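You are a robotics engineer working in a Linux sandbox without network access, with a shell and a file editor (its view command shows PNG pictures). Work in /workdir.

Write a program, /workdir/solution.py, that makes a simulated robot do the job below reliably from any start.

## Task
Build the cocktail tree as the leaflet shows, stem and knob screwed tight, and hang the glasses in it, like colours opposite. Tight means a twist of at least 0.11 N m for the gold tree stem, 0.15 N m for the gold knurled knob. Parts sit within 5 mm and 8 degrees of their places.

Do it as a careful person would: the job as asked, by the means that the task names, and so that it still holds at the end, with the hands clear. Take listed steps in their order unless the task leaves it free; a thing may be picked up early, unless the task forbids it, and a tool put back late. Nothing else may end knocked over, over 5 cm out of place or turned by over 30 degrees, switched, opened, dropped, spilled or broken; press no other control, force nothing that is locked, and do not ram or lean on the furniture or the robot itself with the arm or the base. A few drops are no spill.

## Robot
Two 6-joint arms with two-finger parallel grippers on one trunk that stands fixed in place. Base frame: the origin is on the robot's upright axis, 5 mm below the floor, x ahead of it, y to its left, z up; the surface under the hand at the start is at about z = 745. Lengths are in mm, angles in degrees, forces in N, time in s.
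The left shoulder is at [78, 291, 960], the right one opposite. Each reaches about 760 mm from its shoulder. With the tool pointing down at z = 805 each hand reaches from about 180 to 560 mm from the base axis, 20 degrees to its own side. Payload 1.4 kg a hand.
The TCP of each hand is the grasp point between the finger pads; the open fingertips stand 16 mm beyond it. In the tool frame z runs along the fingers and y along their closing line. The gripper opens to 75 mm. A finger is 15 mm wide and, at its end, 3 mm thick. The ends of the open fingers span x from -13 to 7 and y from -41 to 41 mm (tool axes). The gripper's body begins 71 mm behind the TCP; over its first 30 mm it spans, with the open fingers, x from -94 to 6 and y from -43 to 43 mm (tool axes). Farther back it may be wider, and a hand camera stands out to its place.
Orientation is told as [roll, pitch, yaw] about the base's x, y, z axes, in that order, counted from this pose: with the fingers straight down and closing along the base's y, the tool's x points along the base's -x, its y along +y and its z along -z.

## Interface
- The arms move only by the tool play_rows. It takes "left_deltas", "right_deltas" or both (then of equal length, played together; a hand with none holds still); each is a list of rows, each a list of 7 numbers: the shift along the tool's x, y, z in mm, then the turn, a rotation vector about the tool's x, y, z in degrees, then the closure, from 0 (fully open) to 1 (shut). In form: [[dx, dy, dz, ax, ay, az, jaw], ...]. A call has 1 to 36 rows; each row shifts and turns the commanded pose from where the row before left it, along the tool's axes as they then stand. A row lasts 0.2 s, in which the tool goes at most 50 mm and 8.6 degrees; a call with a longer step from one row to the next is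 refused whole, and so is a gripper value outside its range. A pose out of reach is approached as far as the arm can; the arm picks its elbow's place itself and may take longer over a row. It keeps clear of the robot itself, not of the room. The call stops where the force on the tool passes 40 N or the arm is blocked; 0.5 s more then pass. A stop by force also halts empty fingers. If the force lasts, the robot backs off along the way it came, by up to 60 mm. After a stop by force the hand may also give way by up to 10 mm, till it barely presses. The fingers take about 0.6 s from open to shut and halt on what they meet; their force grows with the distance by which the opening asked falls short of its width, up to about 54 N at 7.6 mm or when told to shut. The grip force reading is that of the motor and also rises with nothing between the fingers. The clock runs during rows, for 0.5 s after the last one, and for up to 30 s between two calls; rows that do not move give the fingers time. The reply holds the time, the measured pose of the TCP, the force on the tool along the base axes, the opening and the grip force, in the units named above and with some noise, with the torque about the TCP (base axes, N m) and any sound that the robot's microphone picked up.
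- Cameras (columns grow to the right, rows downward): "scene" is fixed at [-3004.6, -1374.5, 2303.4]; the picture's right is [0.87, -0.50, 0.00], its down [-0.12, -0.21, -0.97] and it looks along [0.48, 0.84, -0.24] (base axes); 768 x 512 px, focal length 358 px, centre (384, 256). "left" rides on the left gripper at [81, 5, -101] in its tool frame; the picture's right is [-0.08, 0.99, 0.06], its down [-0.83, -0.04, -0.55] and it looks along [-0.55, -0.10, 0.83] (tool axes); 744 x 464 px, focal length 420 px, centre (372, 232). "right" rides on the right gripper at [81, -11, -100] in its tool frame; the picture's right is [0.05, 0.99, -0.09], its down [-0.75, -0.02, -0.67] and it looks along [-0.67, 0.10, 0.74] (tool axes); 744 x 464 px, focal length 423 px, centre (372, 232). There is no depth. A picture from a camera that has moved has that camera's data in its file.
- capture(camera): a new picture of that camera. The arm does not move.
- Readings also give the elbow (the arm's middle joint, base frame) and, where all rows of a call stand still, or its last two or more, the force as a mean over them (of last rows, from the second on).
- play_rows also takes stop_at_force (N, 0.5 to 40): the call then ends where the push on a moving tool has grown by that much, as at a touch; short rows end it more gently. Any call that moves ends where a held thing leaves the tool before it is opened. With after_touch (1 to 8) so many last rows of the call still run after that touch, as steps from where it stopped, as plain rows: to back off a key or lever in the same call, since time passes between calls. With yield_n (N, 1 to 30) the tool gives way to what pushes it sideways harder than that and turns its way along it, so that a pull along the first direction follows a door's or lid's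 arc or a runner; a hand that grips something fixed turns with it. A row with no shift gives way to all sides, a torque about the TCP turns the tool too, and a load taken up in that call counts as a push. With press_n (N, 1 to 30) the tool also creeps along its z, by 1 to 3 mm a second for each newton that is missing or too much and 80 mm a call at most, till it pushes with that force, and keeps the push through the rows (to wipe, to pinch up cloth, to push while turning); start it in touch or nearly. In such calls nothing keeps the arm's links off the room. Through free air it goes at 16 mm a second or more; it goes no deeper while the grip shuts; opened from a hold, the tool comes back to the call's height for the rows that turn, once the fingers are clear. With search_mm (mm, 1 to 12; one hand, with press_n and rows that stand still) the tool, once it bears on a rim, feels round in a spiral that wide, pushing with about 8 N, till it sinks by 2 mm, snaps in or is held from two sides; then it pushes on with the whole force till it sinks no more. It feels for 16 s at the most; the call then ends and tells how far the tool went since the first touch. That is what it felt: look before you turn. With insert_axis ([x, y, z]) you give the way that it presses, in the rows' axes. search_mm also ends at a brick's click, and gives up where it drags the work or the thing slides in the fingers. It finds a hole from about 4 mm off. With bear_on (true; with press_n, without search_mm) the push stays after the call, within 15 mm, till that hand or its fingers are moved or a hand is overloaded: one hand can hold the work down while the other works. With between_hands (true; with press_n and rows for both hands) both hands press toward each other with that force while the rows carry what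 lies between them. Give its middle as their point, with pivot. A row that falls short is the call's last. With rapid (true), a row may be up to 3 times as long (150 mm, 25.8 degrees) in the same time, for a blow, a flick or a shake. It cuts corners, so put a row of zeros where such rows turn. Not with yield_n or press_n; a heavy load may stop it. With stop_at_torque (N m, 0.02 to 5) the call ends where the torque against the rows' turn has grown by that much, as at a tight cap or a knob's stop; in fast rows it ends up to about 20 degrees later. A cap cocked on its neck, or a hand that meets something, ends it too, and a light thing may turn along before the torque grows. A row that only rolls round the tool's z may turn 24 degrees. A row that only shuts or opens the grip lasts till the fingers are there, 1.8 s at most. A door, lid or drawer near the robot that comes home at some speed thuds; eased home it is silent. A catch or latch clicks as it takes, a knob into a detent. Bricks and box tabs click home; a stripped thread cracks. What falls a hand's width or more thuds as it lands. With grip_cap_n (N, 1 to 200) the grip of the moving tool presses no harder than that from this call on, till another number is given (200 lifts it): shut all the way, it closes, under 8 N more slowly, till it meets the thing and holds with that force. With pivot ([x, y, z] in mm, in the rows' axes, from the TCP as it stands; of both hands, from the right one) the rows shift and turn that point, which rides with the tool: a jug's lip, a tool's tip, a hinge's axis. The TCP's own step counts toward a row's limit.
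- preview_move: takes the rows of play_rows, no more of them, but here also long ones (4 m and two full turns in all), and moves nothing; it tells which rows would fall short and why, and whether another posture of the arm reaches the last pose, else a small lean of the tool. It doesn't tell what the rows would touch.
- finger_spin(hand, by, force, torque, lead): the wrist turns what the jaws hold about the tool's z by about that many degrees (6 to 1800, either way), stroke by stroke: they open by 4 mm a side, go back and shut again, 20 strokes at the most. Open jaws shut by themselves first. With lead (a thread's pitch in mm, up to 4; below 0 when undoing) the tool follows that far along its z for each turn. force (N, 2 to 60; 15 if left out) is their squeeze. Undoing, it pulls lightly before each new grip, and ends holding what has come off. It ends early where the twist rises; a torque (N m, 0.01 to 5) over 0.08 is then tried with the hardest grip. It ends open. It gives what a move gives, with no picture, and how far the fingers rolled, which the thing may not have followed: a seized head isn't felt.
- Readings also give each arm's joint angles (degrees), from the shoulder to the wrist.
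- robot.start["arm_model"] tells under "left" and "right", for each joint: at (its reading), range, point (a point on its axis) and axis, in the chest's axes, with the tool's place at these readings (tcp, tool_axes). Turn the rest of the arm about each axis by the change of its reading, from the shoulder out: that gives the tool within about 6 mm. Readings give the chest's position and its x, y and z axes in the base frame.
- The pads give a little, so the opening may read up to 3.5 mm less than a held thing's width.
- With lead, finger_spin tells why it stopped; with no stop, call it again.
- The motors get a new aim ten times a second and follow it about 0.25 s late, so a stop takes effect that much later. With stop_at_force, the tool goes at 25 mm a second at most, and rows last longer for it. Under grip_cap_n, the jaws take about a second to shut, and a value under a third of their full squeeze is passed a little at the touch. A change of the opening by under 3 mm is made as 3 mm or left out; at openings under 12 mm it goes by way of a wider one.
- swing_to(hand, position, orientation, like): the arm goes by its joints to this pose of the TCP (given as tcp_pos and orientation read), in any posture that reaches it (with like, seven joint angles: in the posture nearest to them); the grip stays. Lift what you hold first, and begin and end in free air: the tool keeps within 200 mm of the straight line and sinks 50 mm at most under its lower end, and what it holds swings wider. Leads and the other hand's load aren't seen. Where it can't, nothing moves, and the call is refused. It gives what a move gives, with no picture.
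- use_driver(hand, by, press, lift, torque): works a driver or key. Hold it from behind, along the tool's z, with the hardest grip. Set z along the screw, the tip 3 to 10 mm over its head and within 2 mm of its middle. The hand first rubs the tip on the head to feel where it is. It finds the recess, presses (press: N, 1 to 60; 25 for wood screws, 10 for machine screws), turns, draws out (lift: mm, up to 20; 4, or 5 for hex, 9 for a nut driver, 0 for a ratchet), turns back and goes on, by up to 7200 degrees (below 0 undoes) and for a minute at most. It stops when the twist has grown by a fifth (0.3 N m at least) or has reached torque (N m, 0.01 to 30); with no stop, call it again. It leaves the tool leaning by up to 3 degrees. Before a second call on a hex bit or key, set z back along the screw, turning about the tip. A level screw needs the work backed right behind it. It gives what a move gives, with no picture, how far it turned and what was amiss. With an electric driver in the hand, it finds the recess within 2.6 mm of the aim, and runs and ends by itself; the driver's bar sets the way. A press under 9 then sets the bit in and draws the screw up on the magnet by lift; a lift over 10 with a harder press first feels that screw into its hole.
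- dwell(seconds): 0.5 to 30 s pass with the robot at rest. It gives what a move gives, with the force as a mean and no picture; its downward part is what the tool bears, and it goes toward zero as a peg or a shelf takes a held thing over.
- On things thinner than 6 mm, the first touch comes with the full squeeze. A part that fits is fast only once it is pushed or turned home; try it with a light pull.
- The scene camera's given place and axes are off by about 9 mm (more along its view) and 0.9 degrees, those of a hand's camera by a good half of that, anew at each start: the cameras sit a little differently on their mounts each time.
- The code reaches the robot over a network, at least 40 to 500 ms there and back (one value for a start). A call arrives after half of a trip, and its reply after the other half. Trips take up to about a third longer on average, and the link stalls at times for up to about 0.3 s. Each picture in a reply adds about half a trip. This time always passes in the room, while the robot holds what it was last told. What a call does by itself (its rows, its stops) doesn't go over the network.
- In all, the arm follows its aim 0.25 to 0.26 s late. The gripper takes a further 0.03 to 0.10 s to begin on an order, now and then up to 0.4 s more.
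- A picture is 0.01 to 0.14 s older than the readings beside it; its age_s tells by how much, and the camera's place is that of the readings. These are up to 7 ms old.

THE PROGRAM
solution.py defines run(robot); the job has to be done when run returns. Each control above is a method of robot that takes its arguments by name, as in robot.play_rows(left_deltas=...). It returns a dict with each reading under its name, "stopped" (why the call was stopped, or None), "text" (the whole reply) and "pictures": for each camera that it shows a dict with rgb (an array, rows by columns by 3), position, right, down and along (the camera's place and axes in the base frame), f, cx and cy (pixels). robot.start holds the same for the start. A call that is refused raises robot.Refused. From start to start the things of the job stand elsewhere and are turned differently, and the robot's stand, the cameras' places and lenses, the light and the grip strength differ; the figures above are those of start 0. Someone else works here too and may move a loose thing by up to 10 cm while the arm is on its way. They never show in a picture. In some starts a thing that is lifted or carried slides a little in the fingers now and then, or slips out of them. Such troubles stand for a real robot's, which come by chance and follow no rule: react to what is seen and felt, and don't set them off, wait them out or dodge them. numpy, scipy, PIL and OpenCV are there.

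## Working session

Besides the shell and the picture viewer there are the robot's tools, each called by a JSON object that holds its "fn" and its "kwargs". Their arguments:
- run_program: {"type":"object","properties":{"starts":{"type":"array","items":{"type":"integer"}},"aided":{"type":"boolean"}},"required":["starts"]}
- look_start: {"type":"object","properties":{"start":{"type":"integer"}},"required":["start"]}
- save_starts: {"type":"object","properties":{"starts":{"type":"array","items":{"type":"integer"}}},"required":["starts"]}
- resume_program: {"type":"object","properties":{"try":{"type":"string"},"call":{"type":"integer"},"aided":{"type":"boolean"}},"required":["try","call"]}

Start 0 reads:
clock: 0.0
left_tcp_pos: [299.9, 149.3, 992.7]
left_orientation: [0.3, -0.3, -0.1]
left_contact_force: [0.2, 0.1, 1.0]
left_ft_torque: [0.0, 0.02, 0.0]
left_width: 74.9
left_gripper_force: 0.1
left_joint angles: [28.3, 10.7, 0.0, 89.9, 79.3, 90.4, 28.1]
left_elbow: [121.1, 266.9, 1219.1]
right_tcp_pos: [321.5, -89.8, 967.8]
right_orientation: [0.5, -0.2, 0.2]
right_contact_force: [0.3, 0.0, -0.3]
right_ft_torque: [-0.01, -0.01, 0.03]
right_width: 74.9
right_gripper_force: 0.1
right_joint angles: [34.4, 21.5, 0.0, 81.7, 76.4, 89.7, 34.2]
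right_elbow: [156.1, -234.1, 1205.9]
chest position: [-0.0, -0.0, 960.0]
chest axes: [[1.0, 0.0003, 0.0], [-0.0003, 1.0, 0.0], [0.0, 0.0, 1.0]]
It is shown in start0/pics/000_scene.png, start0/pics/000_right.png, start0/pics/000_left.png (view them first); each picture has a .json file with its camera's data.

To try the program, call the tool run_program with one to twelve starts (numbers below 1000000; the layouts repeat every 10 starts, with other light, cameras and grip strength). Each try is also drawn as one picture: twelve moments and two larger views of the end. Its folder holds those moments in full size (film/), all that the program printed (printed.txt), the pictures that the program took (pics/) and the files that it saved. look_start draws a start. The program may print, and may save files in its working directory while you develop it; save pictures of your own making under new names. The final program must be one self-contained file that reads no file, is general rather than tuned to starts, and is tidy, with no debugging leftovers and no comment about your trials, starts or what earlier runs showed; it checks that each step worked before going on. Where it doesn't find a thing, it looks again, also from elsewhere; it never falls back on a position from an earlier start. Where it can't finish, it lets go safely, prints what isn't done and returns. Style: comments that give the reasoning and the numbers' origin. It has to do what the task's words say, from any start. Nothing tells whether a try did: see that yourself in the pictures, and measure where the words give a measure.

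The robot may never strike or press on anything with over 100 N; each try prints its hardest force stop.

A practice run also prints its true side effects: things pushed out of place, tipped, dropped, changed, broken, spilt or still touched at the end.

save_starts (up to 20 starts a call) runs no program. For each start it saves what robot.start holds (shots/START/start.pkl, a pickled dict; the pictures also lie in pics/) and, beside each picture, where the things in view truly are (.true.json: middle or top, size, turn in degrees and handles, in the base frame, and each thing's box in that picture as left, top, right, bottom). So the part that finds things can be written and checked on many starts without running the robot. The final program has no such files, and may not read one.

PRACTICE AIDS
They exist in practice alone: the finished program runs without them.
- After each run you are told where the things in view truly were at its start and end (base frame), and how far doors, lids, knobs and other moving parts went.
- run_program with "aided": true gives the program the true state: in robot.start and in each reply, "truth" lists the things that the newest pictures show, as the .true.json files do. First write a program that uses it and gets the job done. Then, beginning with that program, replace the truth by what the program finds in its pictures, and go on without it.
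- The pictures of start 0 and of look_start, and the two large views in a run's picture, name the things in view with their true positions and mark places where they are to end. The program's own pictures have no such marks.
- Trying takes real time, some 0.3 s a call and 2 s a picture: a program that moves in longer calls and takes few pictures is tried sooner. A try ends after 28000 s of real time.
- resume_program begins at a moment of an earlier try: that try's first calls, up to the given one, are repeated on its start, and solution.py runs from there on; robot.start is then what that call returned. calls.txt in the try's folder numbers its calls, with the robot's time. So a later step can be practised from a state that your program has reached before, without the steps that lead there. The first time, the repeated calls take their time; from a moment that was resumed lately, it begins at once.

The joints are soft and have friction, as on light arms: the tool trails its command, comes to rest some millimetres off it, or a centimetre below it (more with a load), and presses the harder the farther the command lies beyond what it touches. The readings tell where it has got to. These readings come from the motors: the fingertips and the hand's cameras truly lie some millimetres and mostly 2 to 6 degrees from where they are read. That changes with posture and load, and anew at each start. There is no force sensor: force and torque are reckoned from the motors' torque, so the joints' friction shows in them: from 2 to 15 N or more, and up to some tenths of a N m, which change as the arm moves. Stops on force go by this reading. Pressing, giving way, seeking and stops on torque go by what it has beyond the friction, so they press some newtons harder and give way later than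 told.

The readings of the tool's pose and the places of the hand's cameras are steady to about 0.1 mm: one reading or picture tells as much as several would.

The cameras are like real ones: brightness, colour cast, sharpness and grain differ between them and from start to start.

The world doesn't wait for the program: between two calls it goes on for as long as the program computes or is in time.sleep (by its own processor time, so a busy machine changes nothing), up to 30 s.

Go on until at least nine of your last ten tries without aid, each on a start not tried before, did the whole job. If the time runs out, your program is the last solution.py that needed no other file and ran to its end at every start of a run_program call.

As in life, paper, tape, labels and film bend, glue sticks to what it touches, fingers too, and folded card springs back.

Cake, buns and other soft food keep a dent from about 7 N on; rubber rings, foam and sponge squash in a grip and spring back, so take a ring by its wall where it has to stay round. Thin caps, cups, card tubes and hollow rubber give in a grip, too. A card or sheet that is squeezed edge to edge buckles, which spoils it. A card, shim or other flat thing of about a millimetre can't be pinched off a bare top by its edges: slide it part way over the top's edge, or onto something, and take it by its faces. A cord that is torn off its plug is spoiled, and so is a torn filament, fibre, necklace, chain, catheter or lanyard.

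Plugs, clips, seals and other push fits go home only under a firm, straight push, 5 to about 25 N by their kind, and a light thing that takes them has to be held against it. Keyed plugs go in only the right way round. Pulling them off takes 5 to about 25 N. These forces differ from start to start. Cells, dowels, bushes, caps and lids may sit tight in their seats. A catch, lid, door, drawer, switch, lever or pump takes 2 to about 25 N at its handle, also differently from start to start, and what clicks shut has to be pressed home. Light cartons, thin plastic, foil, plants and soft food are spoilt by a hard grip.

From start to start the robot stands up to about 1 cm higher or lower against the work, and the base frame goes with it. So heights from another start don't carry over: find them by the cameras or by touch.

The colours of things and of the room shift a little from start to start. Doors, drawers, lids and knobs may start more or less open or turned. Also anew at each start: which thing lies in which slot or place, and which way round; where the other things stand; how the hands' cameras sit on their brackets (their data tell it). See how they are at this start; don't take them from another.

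```bash
cd /workdir && ls -laR . | head -50 && for f in start0/pics/*.json; do echo $f; cat $f; echo; done; nproc; free -g
```

```text
.:
total 16
drwxr-xr-x  4 agent agent 4096 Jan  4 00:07 .
drwxr-xr-x 22 root  root  4096 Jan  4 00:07 ..
drwxr-xr-x  2 agent agent 4096 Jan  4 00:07 pics
drwxr-xr-x  3 agent agent 4096 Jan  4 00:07 start0

./pics:
total 8
drwxr-xr-x 2 agent agent 4096 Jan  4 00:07 .
drwxr-xr-x 4 agent agent 4096 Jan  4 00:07 ..

./start0:
total 12
drwxr-xr-x 3 agent agent 4096 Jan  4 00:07 .
drwxr-xr-x 4 agent agent 4096 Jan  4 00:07 ..
drwxr-xr-x 2 agent agent 4096 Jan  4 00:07 pics

./start0/pics:
total 1400
drwxr-xr-x 2 agent agent   4096 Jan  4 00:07 .
drwxr-xr-x 3 agent agent   4096 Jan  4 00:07 ..
-rw-r--r-- 1 agent agent    196 Jan  1  1970 000_left.json
-rw-r--r-- 1 agent agent 408620 Jan  1  1970 000_left.png
-rw-r--r-- 1 agent agent    198 Jan  1  1970 000_right.json
-rw-r--r-- 1 agent agent 390661 Jan  1  1970 000_right.png
-rw-r--r-- 1 agent agent    200 Jan  1  1970 000_scene.json
-rw-r--r-- 1 agent agent 610275 Jan  1  1970 000_scene.png
start0/pics/000_left.json
{"position": [219.0, 153.5, 1093.3], "right": [0.0857, 0.9947, -0.0568], "down": [0.8318, -0.04, 0.5537], "along": [0.5485, -0.0947, -0.8308], "f": 420.5, "cx": 372.0, "cy": 232.0, "age_s": 0.029}
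start0/pics/000_right.json
{"position": [241.5, -101.4, 1067.0], "right": [-0.0503, 0.9941, 0.0966], "down": [0.7436, -0.0273, 0.6681], "along": [0.6667, 0.1055, -0.7378], "f": 423.3, "cx": 372.0, "cy": 232.0, "age_s": 0.023}
start0/pics/000_scene.json
{"position": [-3004.6, -1374.5, 2303.4], "right": [0.8675, -0.4974, 0.0], "down": [-0.1218, -0.2124, -0.9696], "along": [0.4823, 0.8411, -0.2449], "f": 358.1, "cx": 384.0, "cy": 256.0, "age_s": 0.091}
2
               total        used        free      shared  buff/cache   available
Mem:               3           0           3           0           0           3
Swap:              0           0           0
```

View /workdir/start0/pics/000_scene.png

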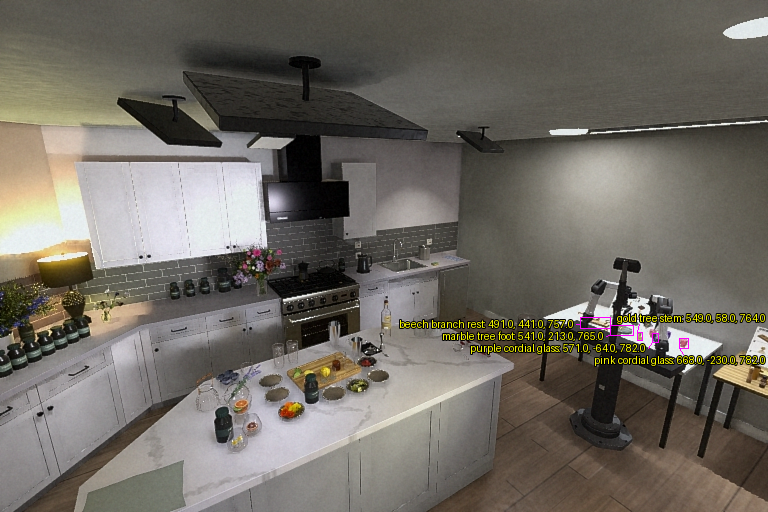

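View /workdir/start0/pics/000_right.png

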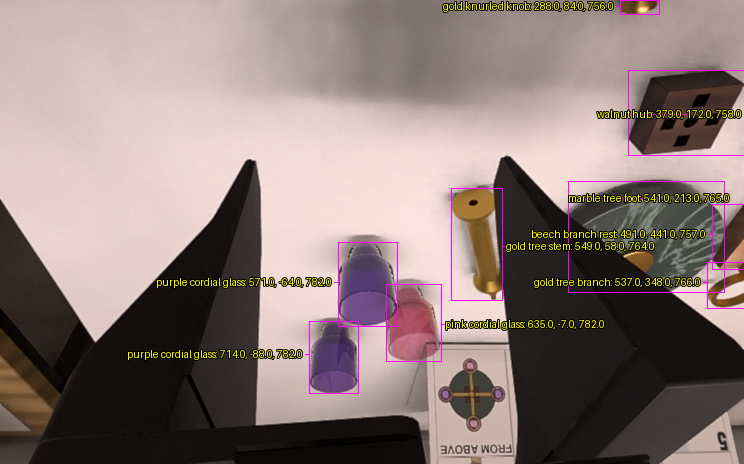

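View /workdir/start0/pics/000_left.png

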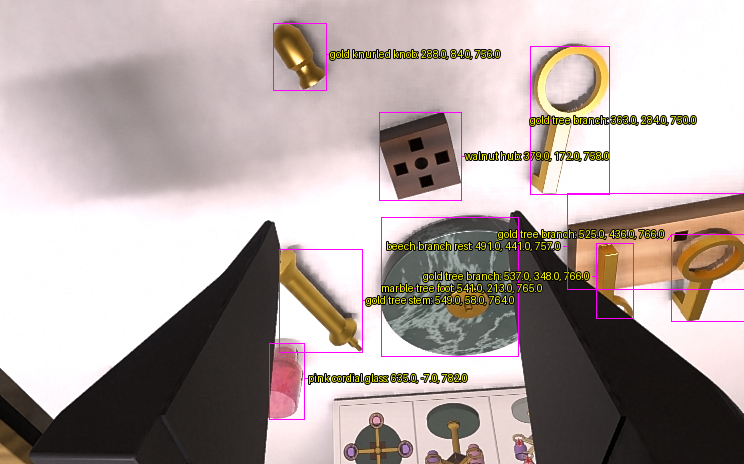

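{"fn": "save_starts", "kwargs": {"starts": [0,1,2,3,4,5,6,7,8,9,10,11,12,13,14,15,16,17,18,19]}}

```text
shots/0: start.pkl, pics/000_scene.true.json, pics/000_right.true.json, pics/000_left.true.json
shots/1: start.pkl, pics/000_scene.true.json, pics/000_right.true.json, pics/000_left.true.json
shots/2: start.pkl, pics/000_scene.true.json, pics/000_right.true.json, pics/000_left.true.json
shots/3: start.pkl, pics/000_scene.true.json, pics/000_right.true.json, pics/000_left.true.json
shots/4: start.pkl, pics/000_scene.true.json, pics/000_right.true.json, pics/000_left.true.json
shots/5: start.pkl, pics/000_scene.true.json, pics/000_right.true.json, pics/000_left.true.json
shots/6: start.pkl, pics/000_scene.true.json, pics/000_right.true.json, pics/000_left.true.json
shots/7: start.pkl, pics/000_scene.true.json, pics/000_right.true.json, pics/000_left.true.json
shots/8: start.pkl, pics/000_scene.true.json, pics/000_right.true.json, pics/000_left.true.json
shots/9: start.pkl, pics/000_scene.true.json, pics/000_right.true.json, pics/000_left.true.json
shots/10: start.pkl, pics/000_scene.true.json, pics/000_right.true.json, pics/000_left.true.json
shots/11: start.pkl, pics/000_scene.true.json, pics/000_right.true.json, pics/000_left.true.json
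shots/12: start.pkl, pics/000_scene.true.json, pics/000_right.true.json, pics/000_left.true.json
shots/13: start.pkl, pics/000_scene.true.json, pics/000_right.true.json, pics/000_left.true.json
shots/14: start.pkl, pics/000_scene.true.json, pics/000_right.true.json, pics/000_left.true.json
shots/15: start.pkl, pics/000_scene.true.json, pics/000_right.true.json, pics/000_left.true.json
shots/16: start.pkl, pics/000_scene.true.json, pics/000_right.true.json, pics/000_left.true.json
shots/17: start.pkl, pics/000_scene.true.json, pics/000_right.true.json, pics/000_left.true.json
shots/18: start.pkl, pics/000_scene.true.json, pics/000_right.true.json, pics/000_left.true.json
shots/19: start.pkl, pics/000_scene.true.json, pics/000_right.true.json, pics/000_left.true.json
```

{"fn": "look_start", "kwargs": {"start": 1}}

```text
clock: 0.0
left_tcp_pos: [317.2, 94.1, 962.3]
left_orientation: [0.6, 1.0, -0.1]
left_contact_force: [-0.9, -0.6, -0.5]
left_ft_torque: [0.01, -0.01, -0.03]
left_width: 75.0
left_gripper_force: 0.1
left_joint angles: [34.4, 21.7, 0.0, 82.9, 76.6, 89.9, 34.2]
left_elbow: [157.0, 234.1, 1204.9]
right_tcp_pos: [296.1, -155.1, 1015.9]
right_orientation: [0.4, -0.1, -0.1]
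right_contact_force: [0.4, 0.9, -0.4]
right_ft_torque: [-0.02, -0.03, -0.04]
right_width: 75.0
right_gripper_force: 0.1
right_joint angles: [27.1, 9.7, 0.0, 85.8, 84.2, 89.6, 27.3]
right_elbow: [117.8, -269.9, 1220.0]
chest position: [-0.1, -0.1, 960.2]
chest axes: [[1.0, 0.0004, 0.0], [-0.0004, 1.0, 0.0], [0.0, 0.0, 1.0]]
pictures: runs/002_start1/pics/000_scene.png, runs/002_start1/pics/000_right.png, runs/002_start1/pics/000_left.png
```

```bash
cd /workdir && ls shots/0 shots/0/pics; for f in shots/0/pics/*.true.json; do echo $f; python3 -m json.tool --compact $f; echo; done; python3 -c "
import pickle
d=pickle.load(open('shots/0/start.pkl','rb'))
for k,v in d.items():
    if k=='pictures':
        for c,p in v.items(): print(c,{a:(b if a!='rgb' else b.shape) for a,b in p.items()})
    else: print(k,repr(v))
"; python3 -V; pip list 2>/dev/null; which gcc g++ cc
```

```text
shots/0:
pics
start.pkl

shots/0/pics:
000_left.json
000_left.png
000_left.true.json
000_right.json
000_right.png
000_right.true.json
000_scene.json
000_scene.png
000_scene.true.json
shots/0/pics/000_left.true.json
{"time_s":0.0,"things":[{"name":"marble tree foot","centre":[541.0,213.0,765.0],"size":[180.0,180.0,41.0],"yaw":-94.0,"tilt":0,"foot_top_z":[745.0,786.0],"box":[381,217,518,356]},{"name":"walnut hub","centre":[379.0,172.0,758.0],"size":[56.0,56.0,26.0],"yaw":-78.0,"tilt":0,"foot_top_z":[745.0,771.0],"box":[379,112,461,200]},{"name":"purple cordial glass","centre":[571.0,-64.0,782.0],"size":[56.0,56.0,74.0],"yaw":-68.0,"tilt":0,"foot_top_z":[745.0,819.0]},{"name":"gold tree branch","centre":[525.0,436.0,766.0],"size":[114.0,53.0,34.0],"yaw":-171.0,"tilt":5,"foot_top_z":[745.0,788.0],"box":[671,234,744,321]},{"name":"pink cordial glass","centre":[635.0,-7.0,782.0],"size":[56.0,56.0,74.0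],"yaw":-173.0,"tilt":0,"foot_top_z":[745.0,819.0],"box":[269,343,304,419]},{"name":"gold tree branch","centre":[363.0,284.0,750.0],"size":[114.0,53.0,34.0],"yaw":171.0,"tilt":14,"foot_top_z":[720.0,780.0],"box":[530,46,609,194]},{"name":"purple cordial glass","centre":[714.0,-88.0,782.0],"size":[56.0,56.0,74.0],"yaw":-73.0,"tilt":0,"foot_top_z":[745.0,819.0]},{"name":"gold tree branch","centre":[537.0,348.0,766.0],"size":[114.0,53.0,34.0],"yaw":8.0,"tilt":0,"foot_top_z":[749.0,783.0],"box":[596,243,633,318]},{"name":"pink cordial glass","centre":[668.0,-230.0,782.0],"size":[56.0,56.0,74.0],"yaw":-35.0,"tilt":0,"foot_top_z":[745.0,819.0]},{"name":"gold tree stem","centre":[549.0,58.0,764.0],"size":[40.0,40.0,156.0],"yaw":25.0,"tilt":91,"foot_top_z":[742.0,785.0],"box":[279,249,362,352]},{"name":"gold knurled knob","centre":[288.0,84.0,756.0],"size":[23.0,23.0,45.0],"yaw":24.0,"tilt":90,"foot_top_z":[745.0,768.0],"box":[273,23,326,90]},{"name":"beech branch rest","centre":[491.0,441.0,757.0],"size":[250.0,74.0,24.0],"yaw":-82.0,"tilt":0,"foot_top_z":[745.0,769.0],"box":[567,193,744,289]}]}

shots/0/pics/000_right.true.json
{"time_s":0.0,"things":[{"name":"marble tree foot","centre":[541.0,213.0,765.0],"size":[180.0,180.0,41.0],"yaw":-94.0,"tilt":0,"foot_top_z":[745.0,786.0],"box":[568,181,724,292]},{"name":"walnut hub","centre":[379.0,172.0,758.0],"size":[56.0,56.0,26.0],"yaw":-78.0,"tilt":0,"foot_top_z":[745.0,771.0],"box":[628,70,744,155]},{"name":"purple cordial glass","centre":[571.0,-64.0,782.0],"size":[56.0,56.0,74.0],"yaw":-68.0,"tilt":0,"foot_top_z":[745.0,819.0],"box":[338,242,397,326]},{"name":"gold tree branch","centre":[525.0,436.0,766.0],"size":[114.0,53.0,34.0],"yaw":-171.0,"tilt":5,"foot_top_z":[745.0,788.0]},{"name":"pink cordial glass","centre":[635.0,-7.0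,782.0],"size":[56.0,56.0,74.0],"yaw":-173.0,"tilt":0,"foot_top_z":[745.0,819.0],"box":[386,284,441,361]},{"name":"gold tree branch","centre":[363.0,284.0,750.0],"size":[114.0,53.0,34.0],"yaw":171.0,"tilt":14,"foot_top_z":[720.0,780.0]},{"name":"purple cordial glass","centre":[714.0,-88.0,782.0],"size":[56.0,56.0,74.0],"yaw":-73.0,"tilt":0,"foot_top_z":[745.0,819.0],"box":[309,321,358,393]},{"name":"gold tree branch","centre":[537.0,348.0,766.0],"size":[114.0,53.0,34.0],"yaw":8.0,"tilt":0,"foot_top_z":[749.0,783.0],"box":[707,262,744,308]},{"name":"pink cordial glass","centre":[668.0,-230.0,782.0],"size":[56.0,56.0,74.0],"yaw":-35.0,"tilt":0,"foot_top_z":[745.0,819.0]},{"name":"gold tree stem","centre":[549.0,58.0,764.0],"size":[40.0,40.0,156.0],"yaw":25.0,"tilt":91,"foot_top_z":[742.0,785.0],"box":[451,188,502,300]},{"name":"gold knurled knob","centre":[288.0,84.0,756.0],"size":[23.0,23.0,45.0],"yaw":24.0,"tilt":90,"foot_top_z":[745.0,768.0],"box":[620,0,659,14]},{"name":"beech branch rest","centre":[491.0,441.0,757.0],"size":[250.0,74.0,24.0],"yaw":-82.0,"tilt":0,"foot_top_z":[745.0,769.0],"box":[712,204,744,269]}]}

shots/0/pics/000_scene.true.json
{"time_s":0.0,"things":[{"name":"marble tree foot","centre":[541.0,213.0,765.0],"size":[180.0,180.0,41.0],"yaw":-94.0,"tilt":0,"foot_top_z":[745.0,786.0],"box":[610,325,633,335]},{"name":"walnut hub","centre":[379.0,172.0,758.0],"size":[56.0,56.0,26.0],"yaw":-78.0,"tilt":0,"foot_top_z":[745.0,771.0]},{"name":"purple cordial glass","centre":[571.0,-64.0,782.0],"size":[56.0,56.0,74.0],"yaw":-68.0,"tilt":0,"foot_top_z":[745.0,819.0],"box":[652,333,658,342]},{"name":"gold tree branch","centre":[525.0,436.0,766.0],"size":[114.0,53.0,34.0],"yaw":-171.0,"tilt":5,"foot_top_z":[745.0,788.0]},{"name":"pink cordial glass","centre":[635.0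,-7.0,782.0],"size":[56.0,56.0,74.0],"yaw":-173.0,"tilt":0,"foot_top_z":[745.0,819.0]},{"name":"gold tree branch","centre":[363.0,284.0,750.0],"size":[114.0,53.0,34.0],"yaw":171.0,"tilt":14,"foot_top_z":[720.0,780.0]},{"name":"purple cordial glass","centre":[714.0,-88.0,782.0],"size":[56.0,56.0,74.0],"yaw":-73.0,"tilt":0,"foot_top_z":[745.0,819.0]},{"name":"gold tree branch","centre":[537.0,348.0,766.0],"size":[114.0,53.0,34.0],"yaw":8.0,"tilt":0,"foot_top_z":[749.0,783.0]},{"name":"pink cordial glass","centre":[668.0,-230.0,782.0],"size":[56.0,56.0,74.0],"yaw":-35.0,"tilt":0,"foot_top_z":[745.0,819.0],"box":[679,338,688,348]},{"name":"gold tree stem","centre":[549.0,58.0,764.0],"size":[40.0,40.0,156.0],"yaw":25.0,"tilt":91,"foot_top_z":[742.0,785.0],"box":[637,332,642,340]},{"name":"gold knurled knob","centre":[288.0,84.0,756.0],"size":[23.0,23.0,45.0],"yaw":24.0,"tilt":90,"foot_top_z":[745.0,768.0]},{"name":"beech branch rest","centre":[491.0,441.0,757.0],"size":[250.0,74.0,24.0],"yaw":-82.0,"tilt":0,"foot_top_z":[745.0,769.0],"box":[580,317,610,328]}]}

stopped None
text 'clock: 0.0\nleft_tcp_pos: [299.9, 149.3, 992.7]\nleft_orientation: [0.3, -0.3, -0.1]\nleft_contact_force: [0.2, 0.1, 1.0]\nleft_ft_torque: [0.0, 0.02, 0.0]\nleft_width: 74.9\nleft_gripper_force: 0.1\nleft_joint angles: [28.3, 10.7, 0.0, 89.9, 79.3, 90.4, 28.1]\nleft_elbow: [121.1, 266.9, 1219.1]\nright_tcp_pos: [321.5, -89.8, 967.8]\nright_orientation: [0.5, -0.2, 0.2]\nright_contact_force: [0.3, 0.0, -0.3]\nright_ft_torque: [-0.01, -0.01, 0.03]\nright_width: 74.9\nright_gripper_force: 0.1\nright_joint angles: [34.4, 21.5, 0.0, 81.7, 76.4, 89.7, 34.2]\nright_elbow: [156.1, -234.1, 1205.9]\nchest position: [-0.0, -0.0, 960.0]\nchest axes: [[1.0, 0.0003, 0.0], [-0.0003, 1.0, 0.0], [0.0, 0.0, 1.0]]'
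clock 0.0
left_tcp_pos [299.9, 149.3, 992.7]
left_orientation [0.3, -0.3, -0.1]
left_contact_force [0.2, 0.1, 1.0]
left_ft_torque [0.0, 0.02, 0.0]
left_width 74.9
left_gripper_force 0.1
left_joint angles [28.3, 10.7, 0.0, 89.9, 79.3, 90.4, 28.1]
left_elbow [121.1, 266.9, 1219.1]
right_tcp_pos [321.5, -89.8, 967.8]
right_orientation [0.5, -0.2, 0.2]
right_contact_force [0.3, 0.0, -0.3]
right_ft_torque [-0.01, -0.01, 0.03]
right_width 74.9
right_gripper_force 0.1
right_joint angles [34.4, 21.5, 0.0, 81.7, 76.4, 89.7, 34.2]
right_elbow [156.1, -234.1, 1205.9]
chest position [-0.0, -0.0, 960.0]
chest axes [[1.0, 0.0003, 0.0], [-0.0003, 1.0, 0.0], [0.0, 0.0, 1.0]]
scene {'position': array([-3004.6, -1374.5,  2303.4]), 'right': array([ 0.8675, -0.4974,  0.    ]), 'down': array([-0.1218, -0.2124, -0.9696]), 'along': array([ 0.4823,  0.8411, -0.2449]), 'f': 358.1, 'cx': 384.0, 'cy': 256.0, 'age_s': 0.091, 'rgb': (512, 768, 3)}
right {'position': array([ 241.5, -101.4, 1067. ]), 'right': array([-0.0503,  0.9941,  0.0966]), 'down': array([ 0.7436, -0.0273,  0.6681]), 'along': array([ 0.6667,  0.1055, -0.7378]), 'f': 423.3, 'cx': 372.0, 'cy': 232.0, 'age_s': 0.023, 'rgb': (464, 744, 3)}
left {'position': array([ 219. ,  153.5, 1093.3]), 'right': array([ 0.0857,  0.9947, -0.0568]), 'down': array([ 0.8318, -0.04  ,  0.5537]), 'along': array([ 0.5485, -0.0947, -0.8308]), 'f': 420.5, 'cx': 372.0, 'cy': 232.0, 'age_s': 0.029, 'rgb': (464, 744, 3)}
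arm_model {'left': {'at': [28.25, 10.71, 0.0, 89.89, 79.26, 90.44, 28.15], 'range': [[-148.0, 173.0], [-88.0, 118.0], [0.0, 0.0], [2.0, 175.0], [-88.0, 88.0], [2.0, 178.0], [-118.0, 118.0]], 'point': [[60.0, 300.0, -40.9], [77.6, 290.5, 0.0], [77.6, 290.5, 0.0], [120.8, 267.3, 259.4], [342.7, 148.1, 273.3], [377.6, 129.3, 199.4], [343.0, 148.2, 164.0]], 'axis': [[0.0, 0.0, -1.0], [0.4734, 0.8809, 0.0], [0.0, 0.0, 0.0], [0.4734, 0.8809, 0.0], [0.4734, 0.8809, 0.0], [0.8809, -0.4734, 0.0024], [-0.0058, -0.0057, 1.0]], 'slides': [False, False, False, False, False, False, False], 'tcp': [299.8, 149.0, 32.8], 'tool_axes': [[-1.0, 0.0019, -0.0058], [0.0018, 1.0, 0.0057], [0.0058, 0.0057, -1.0]]}, 'right': {'at': [34.39, 21.49, 0.0, 81.67, 76.41, 89.71, 34.23], 'range': [[-148.0, 173.0], [-88.0, 118.0], [0.0, 0.0], [2.0, 175.0], [-88.0, 88.0], [2.0, 178.0], [-118.0, 118.0]], 'point': [[60.0, -300.0, -40.9], [76.5, -288.7, 0.0], [76.5, -288.7, 0.0], [156.3, -234.0, 245.6], [364.5, -91.6, 248.3], [397.5, -69.0, 174.6], [365.0, -91.0, 139.0]], 'axis': [[0.0, 0.0, 1.0], [-0.5648, 0.8252, 0.0], [0.0, 0.0, 0.0], [-0.5648, 0.8252, 0.0], [-0.5648, 0.8252, 0.0], [-0.8252, -0.5648, -0.0075], [0.0033, 0.0085, -1.0]], 'slides': [False, False, False, False, False, False, False], 'tcp': [321.5, -90.0, 7.8], 'tool_axes': [[-1.0, -0.0027, -0.0033], [-0.0027, 1.0, 0.0085], [0.0033, 0.0085, -1.0]]}}
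Python 3.13.15which: no gcc in (/usr/local/sbin:/usr/local/bin:/usr/sbin:/usr/bin:/sbin:/bin)
which: no g++ in (/usr/local/sbin:/usr/local/bin:/usr/sbin:/usr/bin:/sbin:/bin)
which: no cc in (/usr/local/sbin:/usr/local/bin:/usr/sbin:/usr/bin:/sbin:/bin)
```

View /workdir/runs/002_start1/pics/000_left.png

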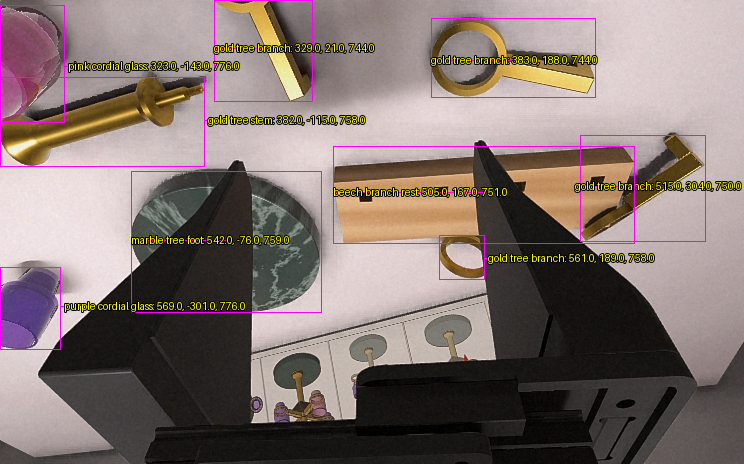

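View /workdir/runs/002_start1/pics/000_right.png

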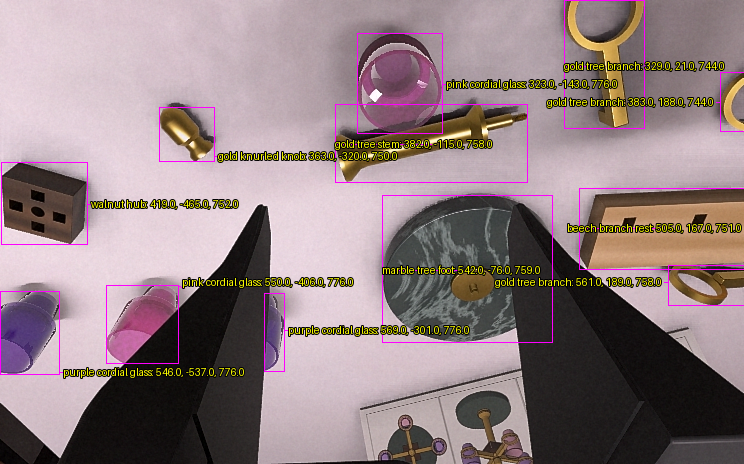

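```bash
cd /workdir && python3 -c "
import json
for s in range(20):
    seen={}
    for c in ['left','right','scene']:
        for t in json.load(open(f'shots/{s}/pics/000_{c}.true.json'))['things']:
            seen[(t['name'],tuple(t['centre']))]=t
    print('--',s, len(seen))
    if s<10 or s in (10,11):
      for k in sorted(seen):
        t=seen[k]
        print('  ',t['name'][:22].ljust(22),[int(x) for x in t['centre']],int(t['yaw']),t['tilt'], [int(x) for x in t['size']] if s in (0,1,2) else '', {a:b for a,b in t.items() if a not in ('name','centre','size','yaw','tilt','foot_top_z','box')} or '')
"; python3 -c "
import numpy, scipy, cv2, PIL; print(numpy.__version__, scipy.__version__, cv2.__version__, PIL.__version__)
import importlib
for m in ['matplotlib','mujoco','torch','numba','sklearn','skimage']:
    try: importlib.import_module(m); print(m,'yes')
    except Exception as e: print(m,'no')
"
```

```text
-- 0 12
   beech branch rest      [491, 441, 757] -82 0 [250, 74, 24] 
   gold knurled knob      [288, 84, 756] 24 90 [23, 23, 45] 
   gold tree branch       [363, 284, 750] 171 14 [114, 53, 34] 
   gold tree branch       [525, 436, 766] -171 5 [114, 53, 34] 
   gold tree branch       [537, 348, 766] 8 0 [114, 53, 34] 
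   gold tree stem         [549, 58, 764] 25 91 [40, 40, 156] 
   marble tree foot       [541, 213, 765] -94 0 [180, 180, 41] 
   pink cordial glass     [635, -7, 782] -173 0 [56, 56, 74] 
   pink cordial glass     [668, -230, 782] -35 0 [56, 56, 74] 
   purple cordial glass   [571, -64, 782] -68 0 [56, 56, 74] 
   purple cordial glass   [714, -88, 782] -73 0 [56, 56, 74] 
   walnut hub             [379, 172, 758] -78 0 [56, 56, 26] 
-- 1 13
   beech branch rest      [505, 167, 751] -92 0 [250, 74, 24] 
   gold knurled knob      [363, -320, 750] 28 90 [23, 23, 45] 
   gold tree branch       [329, 21, 744] -166 14 [114, 53, 34] 
   gold tree branch       [383, 188, 744] -103 14 [114, 53, 34] 
   gold tree branch       [515, 304, 750] -38 37 [114, 53, 34] 
   gold tree branch       [561, 189, 758] -104 90 [114, 53, 34] 
   gold tree stem         [382, -115, 758] 99 91 [40, 40, 156] 
   marble tree foot       [542, -76, 759] -83 0 [180, 180, 41] 
   pink cordial glass     [323, -143, 776] 165 0 [56, 56, 74] 
   pink cordial glass     [550, -406, 776] 10 0 [56, 56, 74] 
   purple cordial glass   [546, -537, 776] 93 0 [56, 56, 74] 
   purple cordial glass   [569, -301, 776] -115 0 [56, 56, 74] 
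   walnut hub             [419, -465, 752] 64 0 [56, 56, 26] 
-- 2 13
   beech branch rest      [378, 304, 746] -97 0 [250, 74, 24] 
   gold knurled knob      [333, -131, 746] 74 90 [23, 23, 45] 
   gold tree branch       [189, 94, 739] -99 14 [114, 53, 34] 
   gold tree branch       [250, -18, 739] -11 14 [114, 53, 34] 
   gold tree branch       [406, 397, 755] -141 0 [114, 53, 34] 
   gold tree branch       [575, 164, 739] 54 14 [114, 53, 34] 
   gold tree stem         [224, -231, 753] 47 91 [40, 40, 156] 
   marble tree foot       [470, -25, 755] -103 0 [180, 180, 41] 
   pink cordial glass     [334, -305, 771] -163 0 [56, 56, 74] 
   pink cordial glass     [524, -426, 771] 4 0 [56, 56, 74] 
   purple cordial glass   [401, -278, 771] 27 0 [56, 56, 74] 
   purple cordial glass   [522, -203, 771] 15 0 [56, 56, 74] 
   walnut hub             [544, -291, 747] -41 0 [56, 56, 26] 
-- 3 13
   beech branch rest      [493, 238, 748] -134 0  
   gold knurled knob      [534, 100, 748] 69 90  
   gold tree branch       [304, -59, 741] -76 14  
   gold tree branch       [308, 90, 741] -46 14  
   gold tree branch       [338, 315, 741] 56 14  
   gold tree branch       [478, 203, 757] 133 0  
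   gold tree stem         [389, -164, 755] 110 91  
   marble tree foot       [506, -65, 757] -59 0  
   pink cordial glass     [416, -304, 773] -164 0  
   pink cordial glass     [444, -467, 773] 121 0  
   purple cordial glass   [227, -228, 773] -106 0  
   purple cordial glass   [537, -381, 773] -161 0  
   walnut hub             [279, -339, 749] -72 0  
-- 4 13
   beech branch rest      [509, 508, 759] -102 0  
   gold knurled knob      [522, 77, 758] -38 90  
   gold tree branch       [377, 384, 752] 74 14  
   gold tree branch       [505, 630, 768] -71 5  
   gold tree branch       [547, 471, 763] -176 1  
   gold tree branch       [548, 534, 768] -12 0  
   gold tree stem         [659, 319, 765] 94 91  
   marble tree foot       [522, 205, 767] -112 0  
   pink cordial glass     [430, -231, 784] 95 0  
   pink cordial glass     [617, -5, 784] 7 0  
   purple cordial glass   [286, -119, 784] 84 0  
   purple cordial glass   [637, -103, 784] -51 0  
   walnut hub             [378, 53, 760] -167 0  
-- 5 11
   beech branch rest      [573, 416, 751] -103 0  
   gold knurled knob      [744, 22, 751] -180 90  
   gold tree branch       [436, 346, 744] -79 14  
   gold tree branch       [577, 593, 744] -2 14  
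   gold tree branch       [733, 369, 744] 22 14  
   gold tree stem         [450, -300, 758] 144 91  
   marble tree foot       [560, 167, 760] 57 0  
   pink cordial glass     [739, -332, 776] 149 0  
   purple cordial glass   [474, -169, 776] 148 0  
   purple cordial glass   [519, -43, 776] -118 0  
   wooden muddler         [511, -695, 802] -75 0  
-- 6 13
   beech branch rest      [380, 531, 759] -105 0  
   gold knurled knob      [265, 147, 758] -67 90  
   gold tree branch       [220, 491, 752] 180 14  
   gold tree branch       [334, 588, 766] -81 90  
   gold tree branch       [463, 723, 752] -135 14  
   gold tree branch       [536, 475, 752] 129 14  
   gold tree stem         [270, 278, 765] 118 91  
   marble tree foot       [462, 269, 767] -70 0  
   pink cordial glass     [466, -121, 784] -35 0  
   pink cordial glass     [584, 53, 784] -58 0  
   purple cordial glass   [374, -109, 784] -23 0  
   purple cordial glass   [480, 65, 784] 163 0  
   walnut hub             [290, 52, 760] -5 0  
-- 7 12
   gold knurled knob      [505, -42, 756] -158 90  
   gold tree branch       [491, 224, 749] -117 14  
   gold tree branch       [543, 409, 749] 126 14  
   gold tree branch       [759, 250, 749] 9 14  
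   gold tree branch       [820, 482, 749] -1 14  
   gold tree stem         [647, -208, 763] 55 91  
   marble tree foot       [698, 43, 765] -92 0  
   pink cordial glass     [566, -349, 781] -43 0  
   pink cordial glass     [766, -139, 781] -82 0  
   purple cordial glass   [506, -136, 781] -48 0  
   purple cordial glass   [620, -117, 781] 98 0  
   walnut hub             [515, 59, 757] 5 0  
-- 8 13
   beech branch rest      [425, 374, 744] -67 0  
   gold knurled knob      [289, 71, 743] -97 90  
   gold tree branch       [287, 198, 737] -88 14  
   gold tree branch       [419, 403, 753] -150 0  
   gold tree branch       [460, 253, 753] 162 6  
   gold tree branch       [567, 256, 737] 100 14  
   gold tree stem         [702, -321, 750] 142 91  
   marble tree foot       [465, 58, 752] -79 0  
   pink cordial glass     [307, -130, 769] 68 0  
   pink cordial glass     [479, -291, 769] 55 0  
   purple cordial glass   [494, -144, 769] -10 0  
   purple cordial glass   [635, -30, 769] 65 0  
   walnut hub             [658, -134, 745] 60 0  
-- 9 13
   beech branch rest      [504, 403, 743] -117 0  
   gold knurled knob      [354, 210, 742] -11 90  
   gold tree branch       [352, 120, 736] -36 14  
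   gold tree branch       [416, 554, 736] -168 14  
   gold tree branch       [424, 407, 750] 28 90  
   gold tree branch       [610, 353, 736] 47 14  
   gold tree stem         [480, -130, 750] -94 91  
   marble tree foot       [553, 147, 751] -89 0  
   pink cordial glass     [336, -161, 768] -112 0  
   pink cordial glass     [405, -225, 768] -94 0  
   purple cordial glass   [549, -21, 768] 83 0  
   purple cordial glass   [638, -31, 768] -3 0  
   walnut hub             [349, -51, 744] 132 0  
-- 10 15
   beech branch rest      [491, 441, 762] -82 0  
   gold knurled knob      [288, 84, 761] 24 90  
   gold shaker tin        [556, -707, 800] -88 0  
   gold tree branch       [363, 284, 755] 171 14  
   gold tree branch       [525, 436, 771] -171 5  
   gold tree branch       [537, 347, 771] 8 0  
   gold tree branch       [572, 603, 755] -54 14  
   gold tree stem         [549, 58, 769] 25 91  
   marble tree foot       [541, 213, 770] -94 0  
   pink cordial glass     [668, -230, 787] -35 0  
   purple cordial glass   [571, -64, 787] -68 0  
   purple cordial glass   [713, -88, 787] -73 0  
   small bitters bottle   [464, -781, 795] -88 0  
   walnut hub             [380, 171, 763] -78 0  
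   wooden muddler         [461, -711, 812] -88 0  
-- 11 13
   beech branch rest      [505, 166, 744] -92 0  
   gold knurled knob      [362, -320, 743] 28 90  
   gold tree branch       [329, 20, 737] -166 14  
   gold tree branch       [383, 188, 737] -103 14  
   gold tree branch       [515, 304, 743] -39 37  
   gold tree branch       [561, 189, 751] -104 90  
   gold tree stem         [382, -115, 750] 99 91  
   marble tree foot       [541, -76, 752] -83 0  
   pink cordial glass     [323, -144, 769] 165 0  
   pink cordial glass     [550, -406, 769] 10 0  
   purple cordial glass   [545, -537, 769] 93 0  
   purple cordial glass   [569, -301, 769] -115 0  
   walnut hub             [419, -465, 745] 64 0  
-- 12 12
-- 13 13
-- 14 13
-- 15 12
-- 16 13
-- 17 12
-- 18 13
-- 19 13
2.3.5 1.16.1 4.12.0 12.3.0
matplotlib no
mujoco yes
torch no
numba no
sklearn no
skimage no
```

```bash
mkdir -p /workdir/dev && cd /workdir && cat > solution.py <<'EOF'
import numpy as np, pickle, os, time
def run(robot):
    print(os.getcwd(), [a for a in dir(robot) if not a.startswith('_')])
    def sw(h,p,o):
        try:
            r=robot.swing_to(hand=h,position=p,orientation=o)
            print(r['text']); print(list(r.keys()), list(r['pictures']))
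        except robot.Refused as e:
            print('refused',e)
    def cap(h):
        r=robot.capture(camera=h); print(r['text']); print(list(r.keys()))
    sw('left',[300,350,1000],[0,0,0])
    sw('right',[620,-150,860],[0,-20,0]); cap('right')
    sw('right',[600,-50,860],[0,-20,0]); cap('right')
    sw('right',[400,-300,1000],[0,-20,0]); cap('right')
    sw('left',[600,60,860],[0,-20,0]); cap('left')
    sw('left',[600,160,860],[0,-20,0]); cap('left')
    sw('left',[400,300,1000],[0,-20,0]); cap('left')
    r=robot.play_rows(left_deltas=[[0,0,0,0,0,0,0]]); print(r['text'], list(r['pictures']))
    r=robot.play_rows(left_deltas=[[0,0,0,0,0,0,0]]); print(r['text'], list(r['pictures']))
    r=robot.preview_move(left_deltas=[[0,0,100,0,0,0,0],[-600,0,0,0,0,0,0]]); print(r)
EOF
```

```text
(no output)
```

{"fn": "run_program", "kwargs": {"starts": [1], "aided": true}}

```text
start 1: the program ran to its end; ended at 9 s after 16 calls; force stops 0; side effects: none; picture: runs/003_start1/film.png
truly, at the start (base frame, mm): marble tree foot middle [542.0, -76.0, 759.0], turned -83.0 degrees; walnut hub middle [419.0, -465.0, 752.0], turned 64.0 degrees; gold tree branch middle [329.0, 21.0, 744.0], turned -166.0 degrees; purple cordial glass middle [569.0, -301.0, 776.0], turned -115.0 degrees; gold tree branch middle [383.0, 188.0, 744.0], turned -103.0 degrees; pink cordial glass middle [550.0, -406.0, 776.0], turned 10.0 degrees; gold tree branch middle [561.0, 189.0, 758.0], turned -104.0 degrees; purple cordial glass middle [546.0, -537.0, 776.0], turned 93.0 degrees; gold tree branch middle [515.0, 304.0, 750.0], turned -38.0 degrees; pink cordial glass middle [323.0, -143.0, 776.0], turned 165.0 degrees; gold tree stem middle [382.0, -115.0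, 758.0], turned 99.0 degrees; gold knurled knob middle [363.0, -320.0, 750.0], turned 28.0 degrees; beech branch rest middle [505.0, 167.0, 751.0], turned -92.0 degrees
truly, at the end (base frame, mm): marble tree foot middle [542.0, -76.0, 759.0], turned -83.0 degrees; walnut hub middle [419.0, -465.0, 752.0], turned 64.0 degrees; gold tree branch middle [329.0, 21.0, 744.0], turned -166.0 degrees; purple cordial glass middle [569.0, -301.0, 776.0], turned -115.0 degrees; gold tree branch middle [383.0, 188.0, 744.0], turned -103.0 degrees; pink cordial glass middle [550.0, -406.0, 776.0], turned 10.0 degrees; gold tree branch middle [561.0, 189.0, 758.0], turned -104.0 degrees; purple cordial glass middle [546.0, -537.0, 776.0], turned 93.0 degrees; gold tree branch middle [515.0, 304.0, 750.0], turned -38.0 degrees; pink cordial glass middle [323.0, -143.0, 776.0], turned 165.0 degrees; gold tree stem middle [382.0, -115.0, 758.0], turned 99.0 degrees; gold knurled knob middle [363.0, -320.0, 750.0], turned 28.0 degrees; beech branch rest middle [505.0, 167.0, 751.0], turned -92.0 degrees
.0, 0.0]
right_width: 75.0
right_gripper_force: 0.1
right_joint angles: [0.0, 6.3, 0.0, 93.5, 60.3, 90.3, 0.1]
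right_elbow: [109.0, -300.0, 1222.2]
left joints allow a turn about the tool's z of: [120.0, -120.0]
chest position: [-0.1, -0.1, 960.2]
chest axes: [[1.0, 0.0, 0.0], [0.0, 1.0, 0.0], [0.0, 0.0, 1.0]] []
{'stopped': None, 'text': "left hand would fall short: row 2 (row 2: the arm can't take that pose from this posture; short by 444.0 mm and 0.0 degrees; no clear posture reaches the last pose from here)", 'left hand would fall short': "row 2 (row 2: the arm can't take that pose from this posture; short by 444.0 mm and 0.0 degrees; no clear posture reaches the last pose from here)", 'truth': [{'name': 'marble tree foot', 'centre': [542.0, -76.0, 759.0], 'size': [180.0, 180.0, 41.0], 'yaw': -83.0, 'tilt': 0, 'foot_top_z': [739.0, 780.0]}, {'name': 'walnut hub', 'centre': [419.0, -465.0, 752.0], 'size': [56.0, 56.0, 26.0], 'yaw': 64.0, 'tilt': 0, 'foot_top_z': [739.0, 765.0]}, {'name': 'gold tree branch', 'centre': [329.0, 21.0, 744.0], 'size': [114.0, 53.0, 34.0], 'yaw': -166.0, 'tilt': 14, 'foot_top_z': [714.0, 774.0]}, {'name': 'purple cordial glass', 'centre': [569.0, -301.0, 776.0], 'size': [56.0, 56.0, 74.0], 'yaw': -115.0, 'tilt': 0, 'foot_top_z': [739.0, 813.0]}, {'name': 'pink cordial glass', 'centre': [550.0, -406.0, 776.0], 'size': [56.0, 56.0, 74.0], 'yaw': 10.0, 'tilt': 0, 'foot_top_z': [739.0, 813.0]}, {'name': 'gold tree branch', 'centre': [561.0, 189.0, 758.0], 'size': [114.0, 53.0, 34.0], 'yaw': -104.0, 'tilt': 90, 'foot_top_z': [719.0, 796.0]}, {'name': 'purple cordial glass', 'centre': [546.0, -537.0, 776.0], 'size': [56.0, 56.0, 74.0], 'yaw': 93.0, 'tilt': 0, 'foot_top_z': [739.0, 813.0]}, {'name': 'gold tree branch', 'centre': [515.0, 304.0, 750.0], 'size': [114.0, 53.0, 34.0], 'yaw': -38.0, 'tilt': 37, 'foot_top_z': [716.0, 785.0]}, {'name': 'pink cordial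 glass', 'centre': [323.0, -143.0, 776.0], 'size': [56.0, 56.0, 74.0], 'yaw': 165.0, 'tilt': 0, 'foot_top_z': [739.0, 813.0]}, {'name': 'gold tree stem', 'centre': [382.0, -115.0, 758.0], 'size': [40.0, 40.0, 156.0], 'yaw': 99.0, 'tilt': 91, 'foot_top_z': [736.0, 779.0]}, {'name': 'gold knurled knob', 'centre': [363.0, -320.0, 750.0], 'size': [23.0, 23.0, 45.0], 'yaw': 28.0, 'tilt': 90, 'foot_top_z': [739.0, 762.0]}, {'name': 'beech branch rest', 'centre': [505.0, 167.0, 751.0], 'size': [250.0, 74.0, 24.0], 'yaw': -92.0, 'tilt': 0, 'foot_top_z': [739.0, 763.0]}], 'pictures': {}}
```

```bash
cd /workdir/runs/003_start1 && ls . pics film; cat calls.txt; head -60 printed.txt | cut -c1-600
```

```text
.:
calls.txt
film
film.png
pics
printed.txt
solution.py

film:
00_0s.png
01_0s.png
02_0s.png
03_5s.png
04_5s.png
05_5s.png
06_5s.png
07_5s.png
08_5s.png
09_9s.png
10_9s.png
11_9s.png

pics:
000_left.json
000_left.png
000_right.json
000_right.png
000_scene.json
000_scene.png
003_right.json
003_right.png
005_right.json
005_right.png
007_right.json
007_right.png
009_left.json
009_left.png
012_left.json
012_left.png
014_left.json
014_left.png
1 1.3 s swing_to
2 1.5 s capture
3 1.8 s capture
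4 3.0 s swing_to
5 3.1 s capture
6 3.3 s capture
7 5.1 s swing_to
8 5.2 s capture
9 6.9 s swing_to
10 7.0 s capture
11 7.8 s play_rows
12 8.7 s play_rows
13 8.8 s preview_move
/workdir/runs/003_start1 ['Refused', 'start']
clock: 1.3
left_tcp_pos: [303.8, 350.3, 999.2]
left_orientation: [0.1, -0.4, 0.3]
left_contact_force: [4.7, -0.5, 1.2]
left_ft_torque: [0.06, -0.01, 0.12]
left_width: 75.0
left_gripper_force: 0.1
left_joint angles: [-9.9, 4.1, 0.0, 95.9, 79.6, 90.0, -9.6]
left_elbow: [97.9, 307.0, 1223.0]
right_tcp_pos: [296.0, -155.1, 1015.9]
right_orientation: [0.4, -0.1, -0.1]
right_contact_force: [-0.9, -0.7, 0.5]
right_ft_torque: [0.0, 0.01, 0.0]
right_width: 75.0
right_gripper_force: 0.1
right_joint angles: [27.2, 9.7, 0.0, 85.8, 84.2, 89.6, 27.3]
right_elbow: [117.8, -269.9, 1220.0]
chest position: [-0.1, -0.1, 960.2]
chest axes: [[1.0, 0.0001, 0.0], [-0.0001, 1.0, 0.0], [0.0, 0.0, 1.0]]
['stopped', 'text', 'clock', 'left_tcp_pos', 'left_orientation', 'left_contact_force', 'left_ft_torque', 'left_width', 'left_gripper_force', 'left_joint angles', 'left_elbow', 'right_tcp_pos', 'right_orientation', 'right_contact_force', 'right_ft_torque', 'right_width', 'right_gripper_force', 'right_joint angles', 'right_elbow', 'chest position', 'chest axes', 'truth', 'pictures'] []
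refused it found no way there; nothing moved
taken
['stopped', 'text', 'taken', 'truth', 'pictures']
refused it found no way there; nothing moved
taken
['stopped', 'text', 'taken', 'truth', 'pictures']
clock: 3.0
left_tcp_pos: [303.5, 350.1, 999.1]
left_orientation: [0.2, -0.3, 0.2]
left_contact_force: [1.2, -0.2, 0.5]
left_ft_torque: [0.03, -0.05, -0.03]
left_width: 75.0
left_gripper_force: 0.1
left_joint angles: [-9.8, 4.1, 0.0, 96.0, 79.6, 90.2, -9.6]
left_elbow: [97.9, 307.0, 1223.0]
right_tcp_pos: [401.2, -300.6, 999.6]
right_orientation: [-0.1, -20.0, -0.1]
right_contact_force: [2.7, 1.0, -0.1]
right_ft_torque: [-0.01, 0.03, -0.05]
right_width: 75.0
right_gripper_force: 0.0
right_joint angles: [0.0, 6.2, 0.0, 93.5, 60.3, 90.2, 0.1]
right_elbow: [109.0, -300.0, 1222.2]
chest position: [-0.1, -0.1, 960.2]
chest axes: [[1.0, 0.0, 0.0], [0.0, 1.0, 0.0], [0.0, 0.0, 1.0]]
['stopped', 'text', 'clock', 'left_tcp_pos', 'left_orientation', 'left_contact_force', 'left_ft_torque', 'left_width', 'left_gripper_force', 'left_joint angles', 'left_elbow', 'right_tcp_pos', 'right_orientation', 'right_contact_force', 'right_ft_torque', 'right_width', 'right_gripper_force', 'right_joint angles', 'right_elbow', 'chest position', 'chest axes', 'truth', 'pictures'] []
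taken
['stopped', 'text', 'taken', 'truth', 'pictures']
refused it found no way there; nothing moved
taken
['stopped', 'text', 'taken', 'truth', 'pictures']
clock: 5.1
left_tcp_pos: [596.4, 158.7, 857.7]
left_orientation: [0.1, -19.6, -0.2]
left_contact_force: [4.8, -1.6, -1.4]
left_ft_torque: [-0.01, 0.13, -0.09]
left_width: 75.0
left_gripper_force: 0.0
left_joint angles: [15.2, 71.8, 0.0, 19.1, 70.2, 95.0, 14.1]
```

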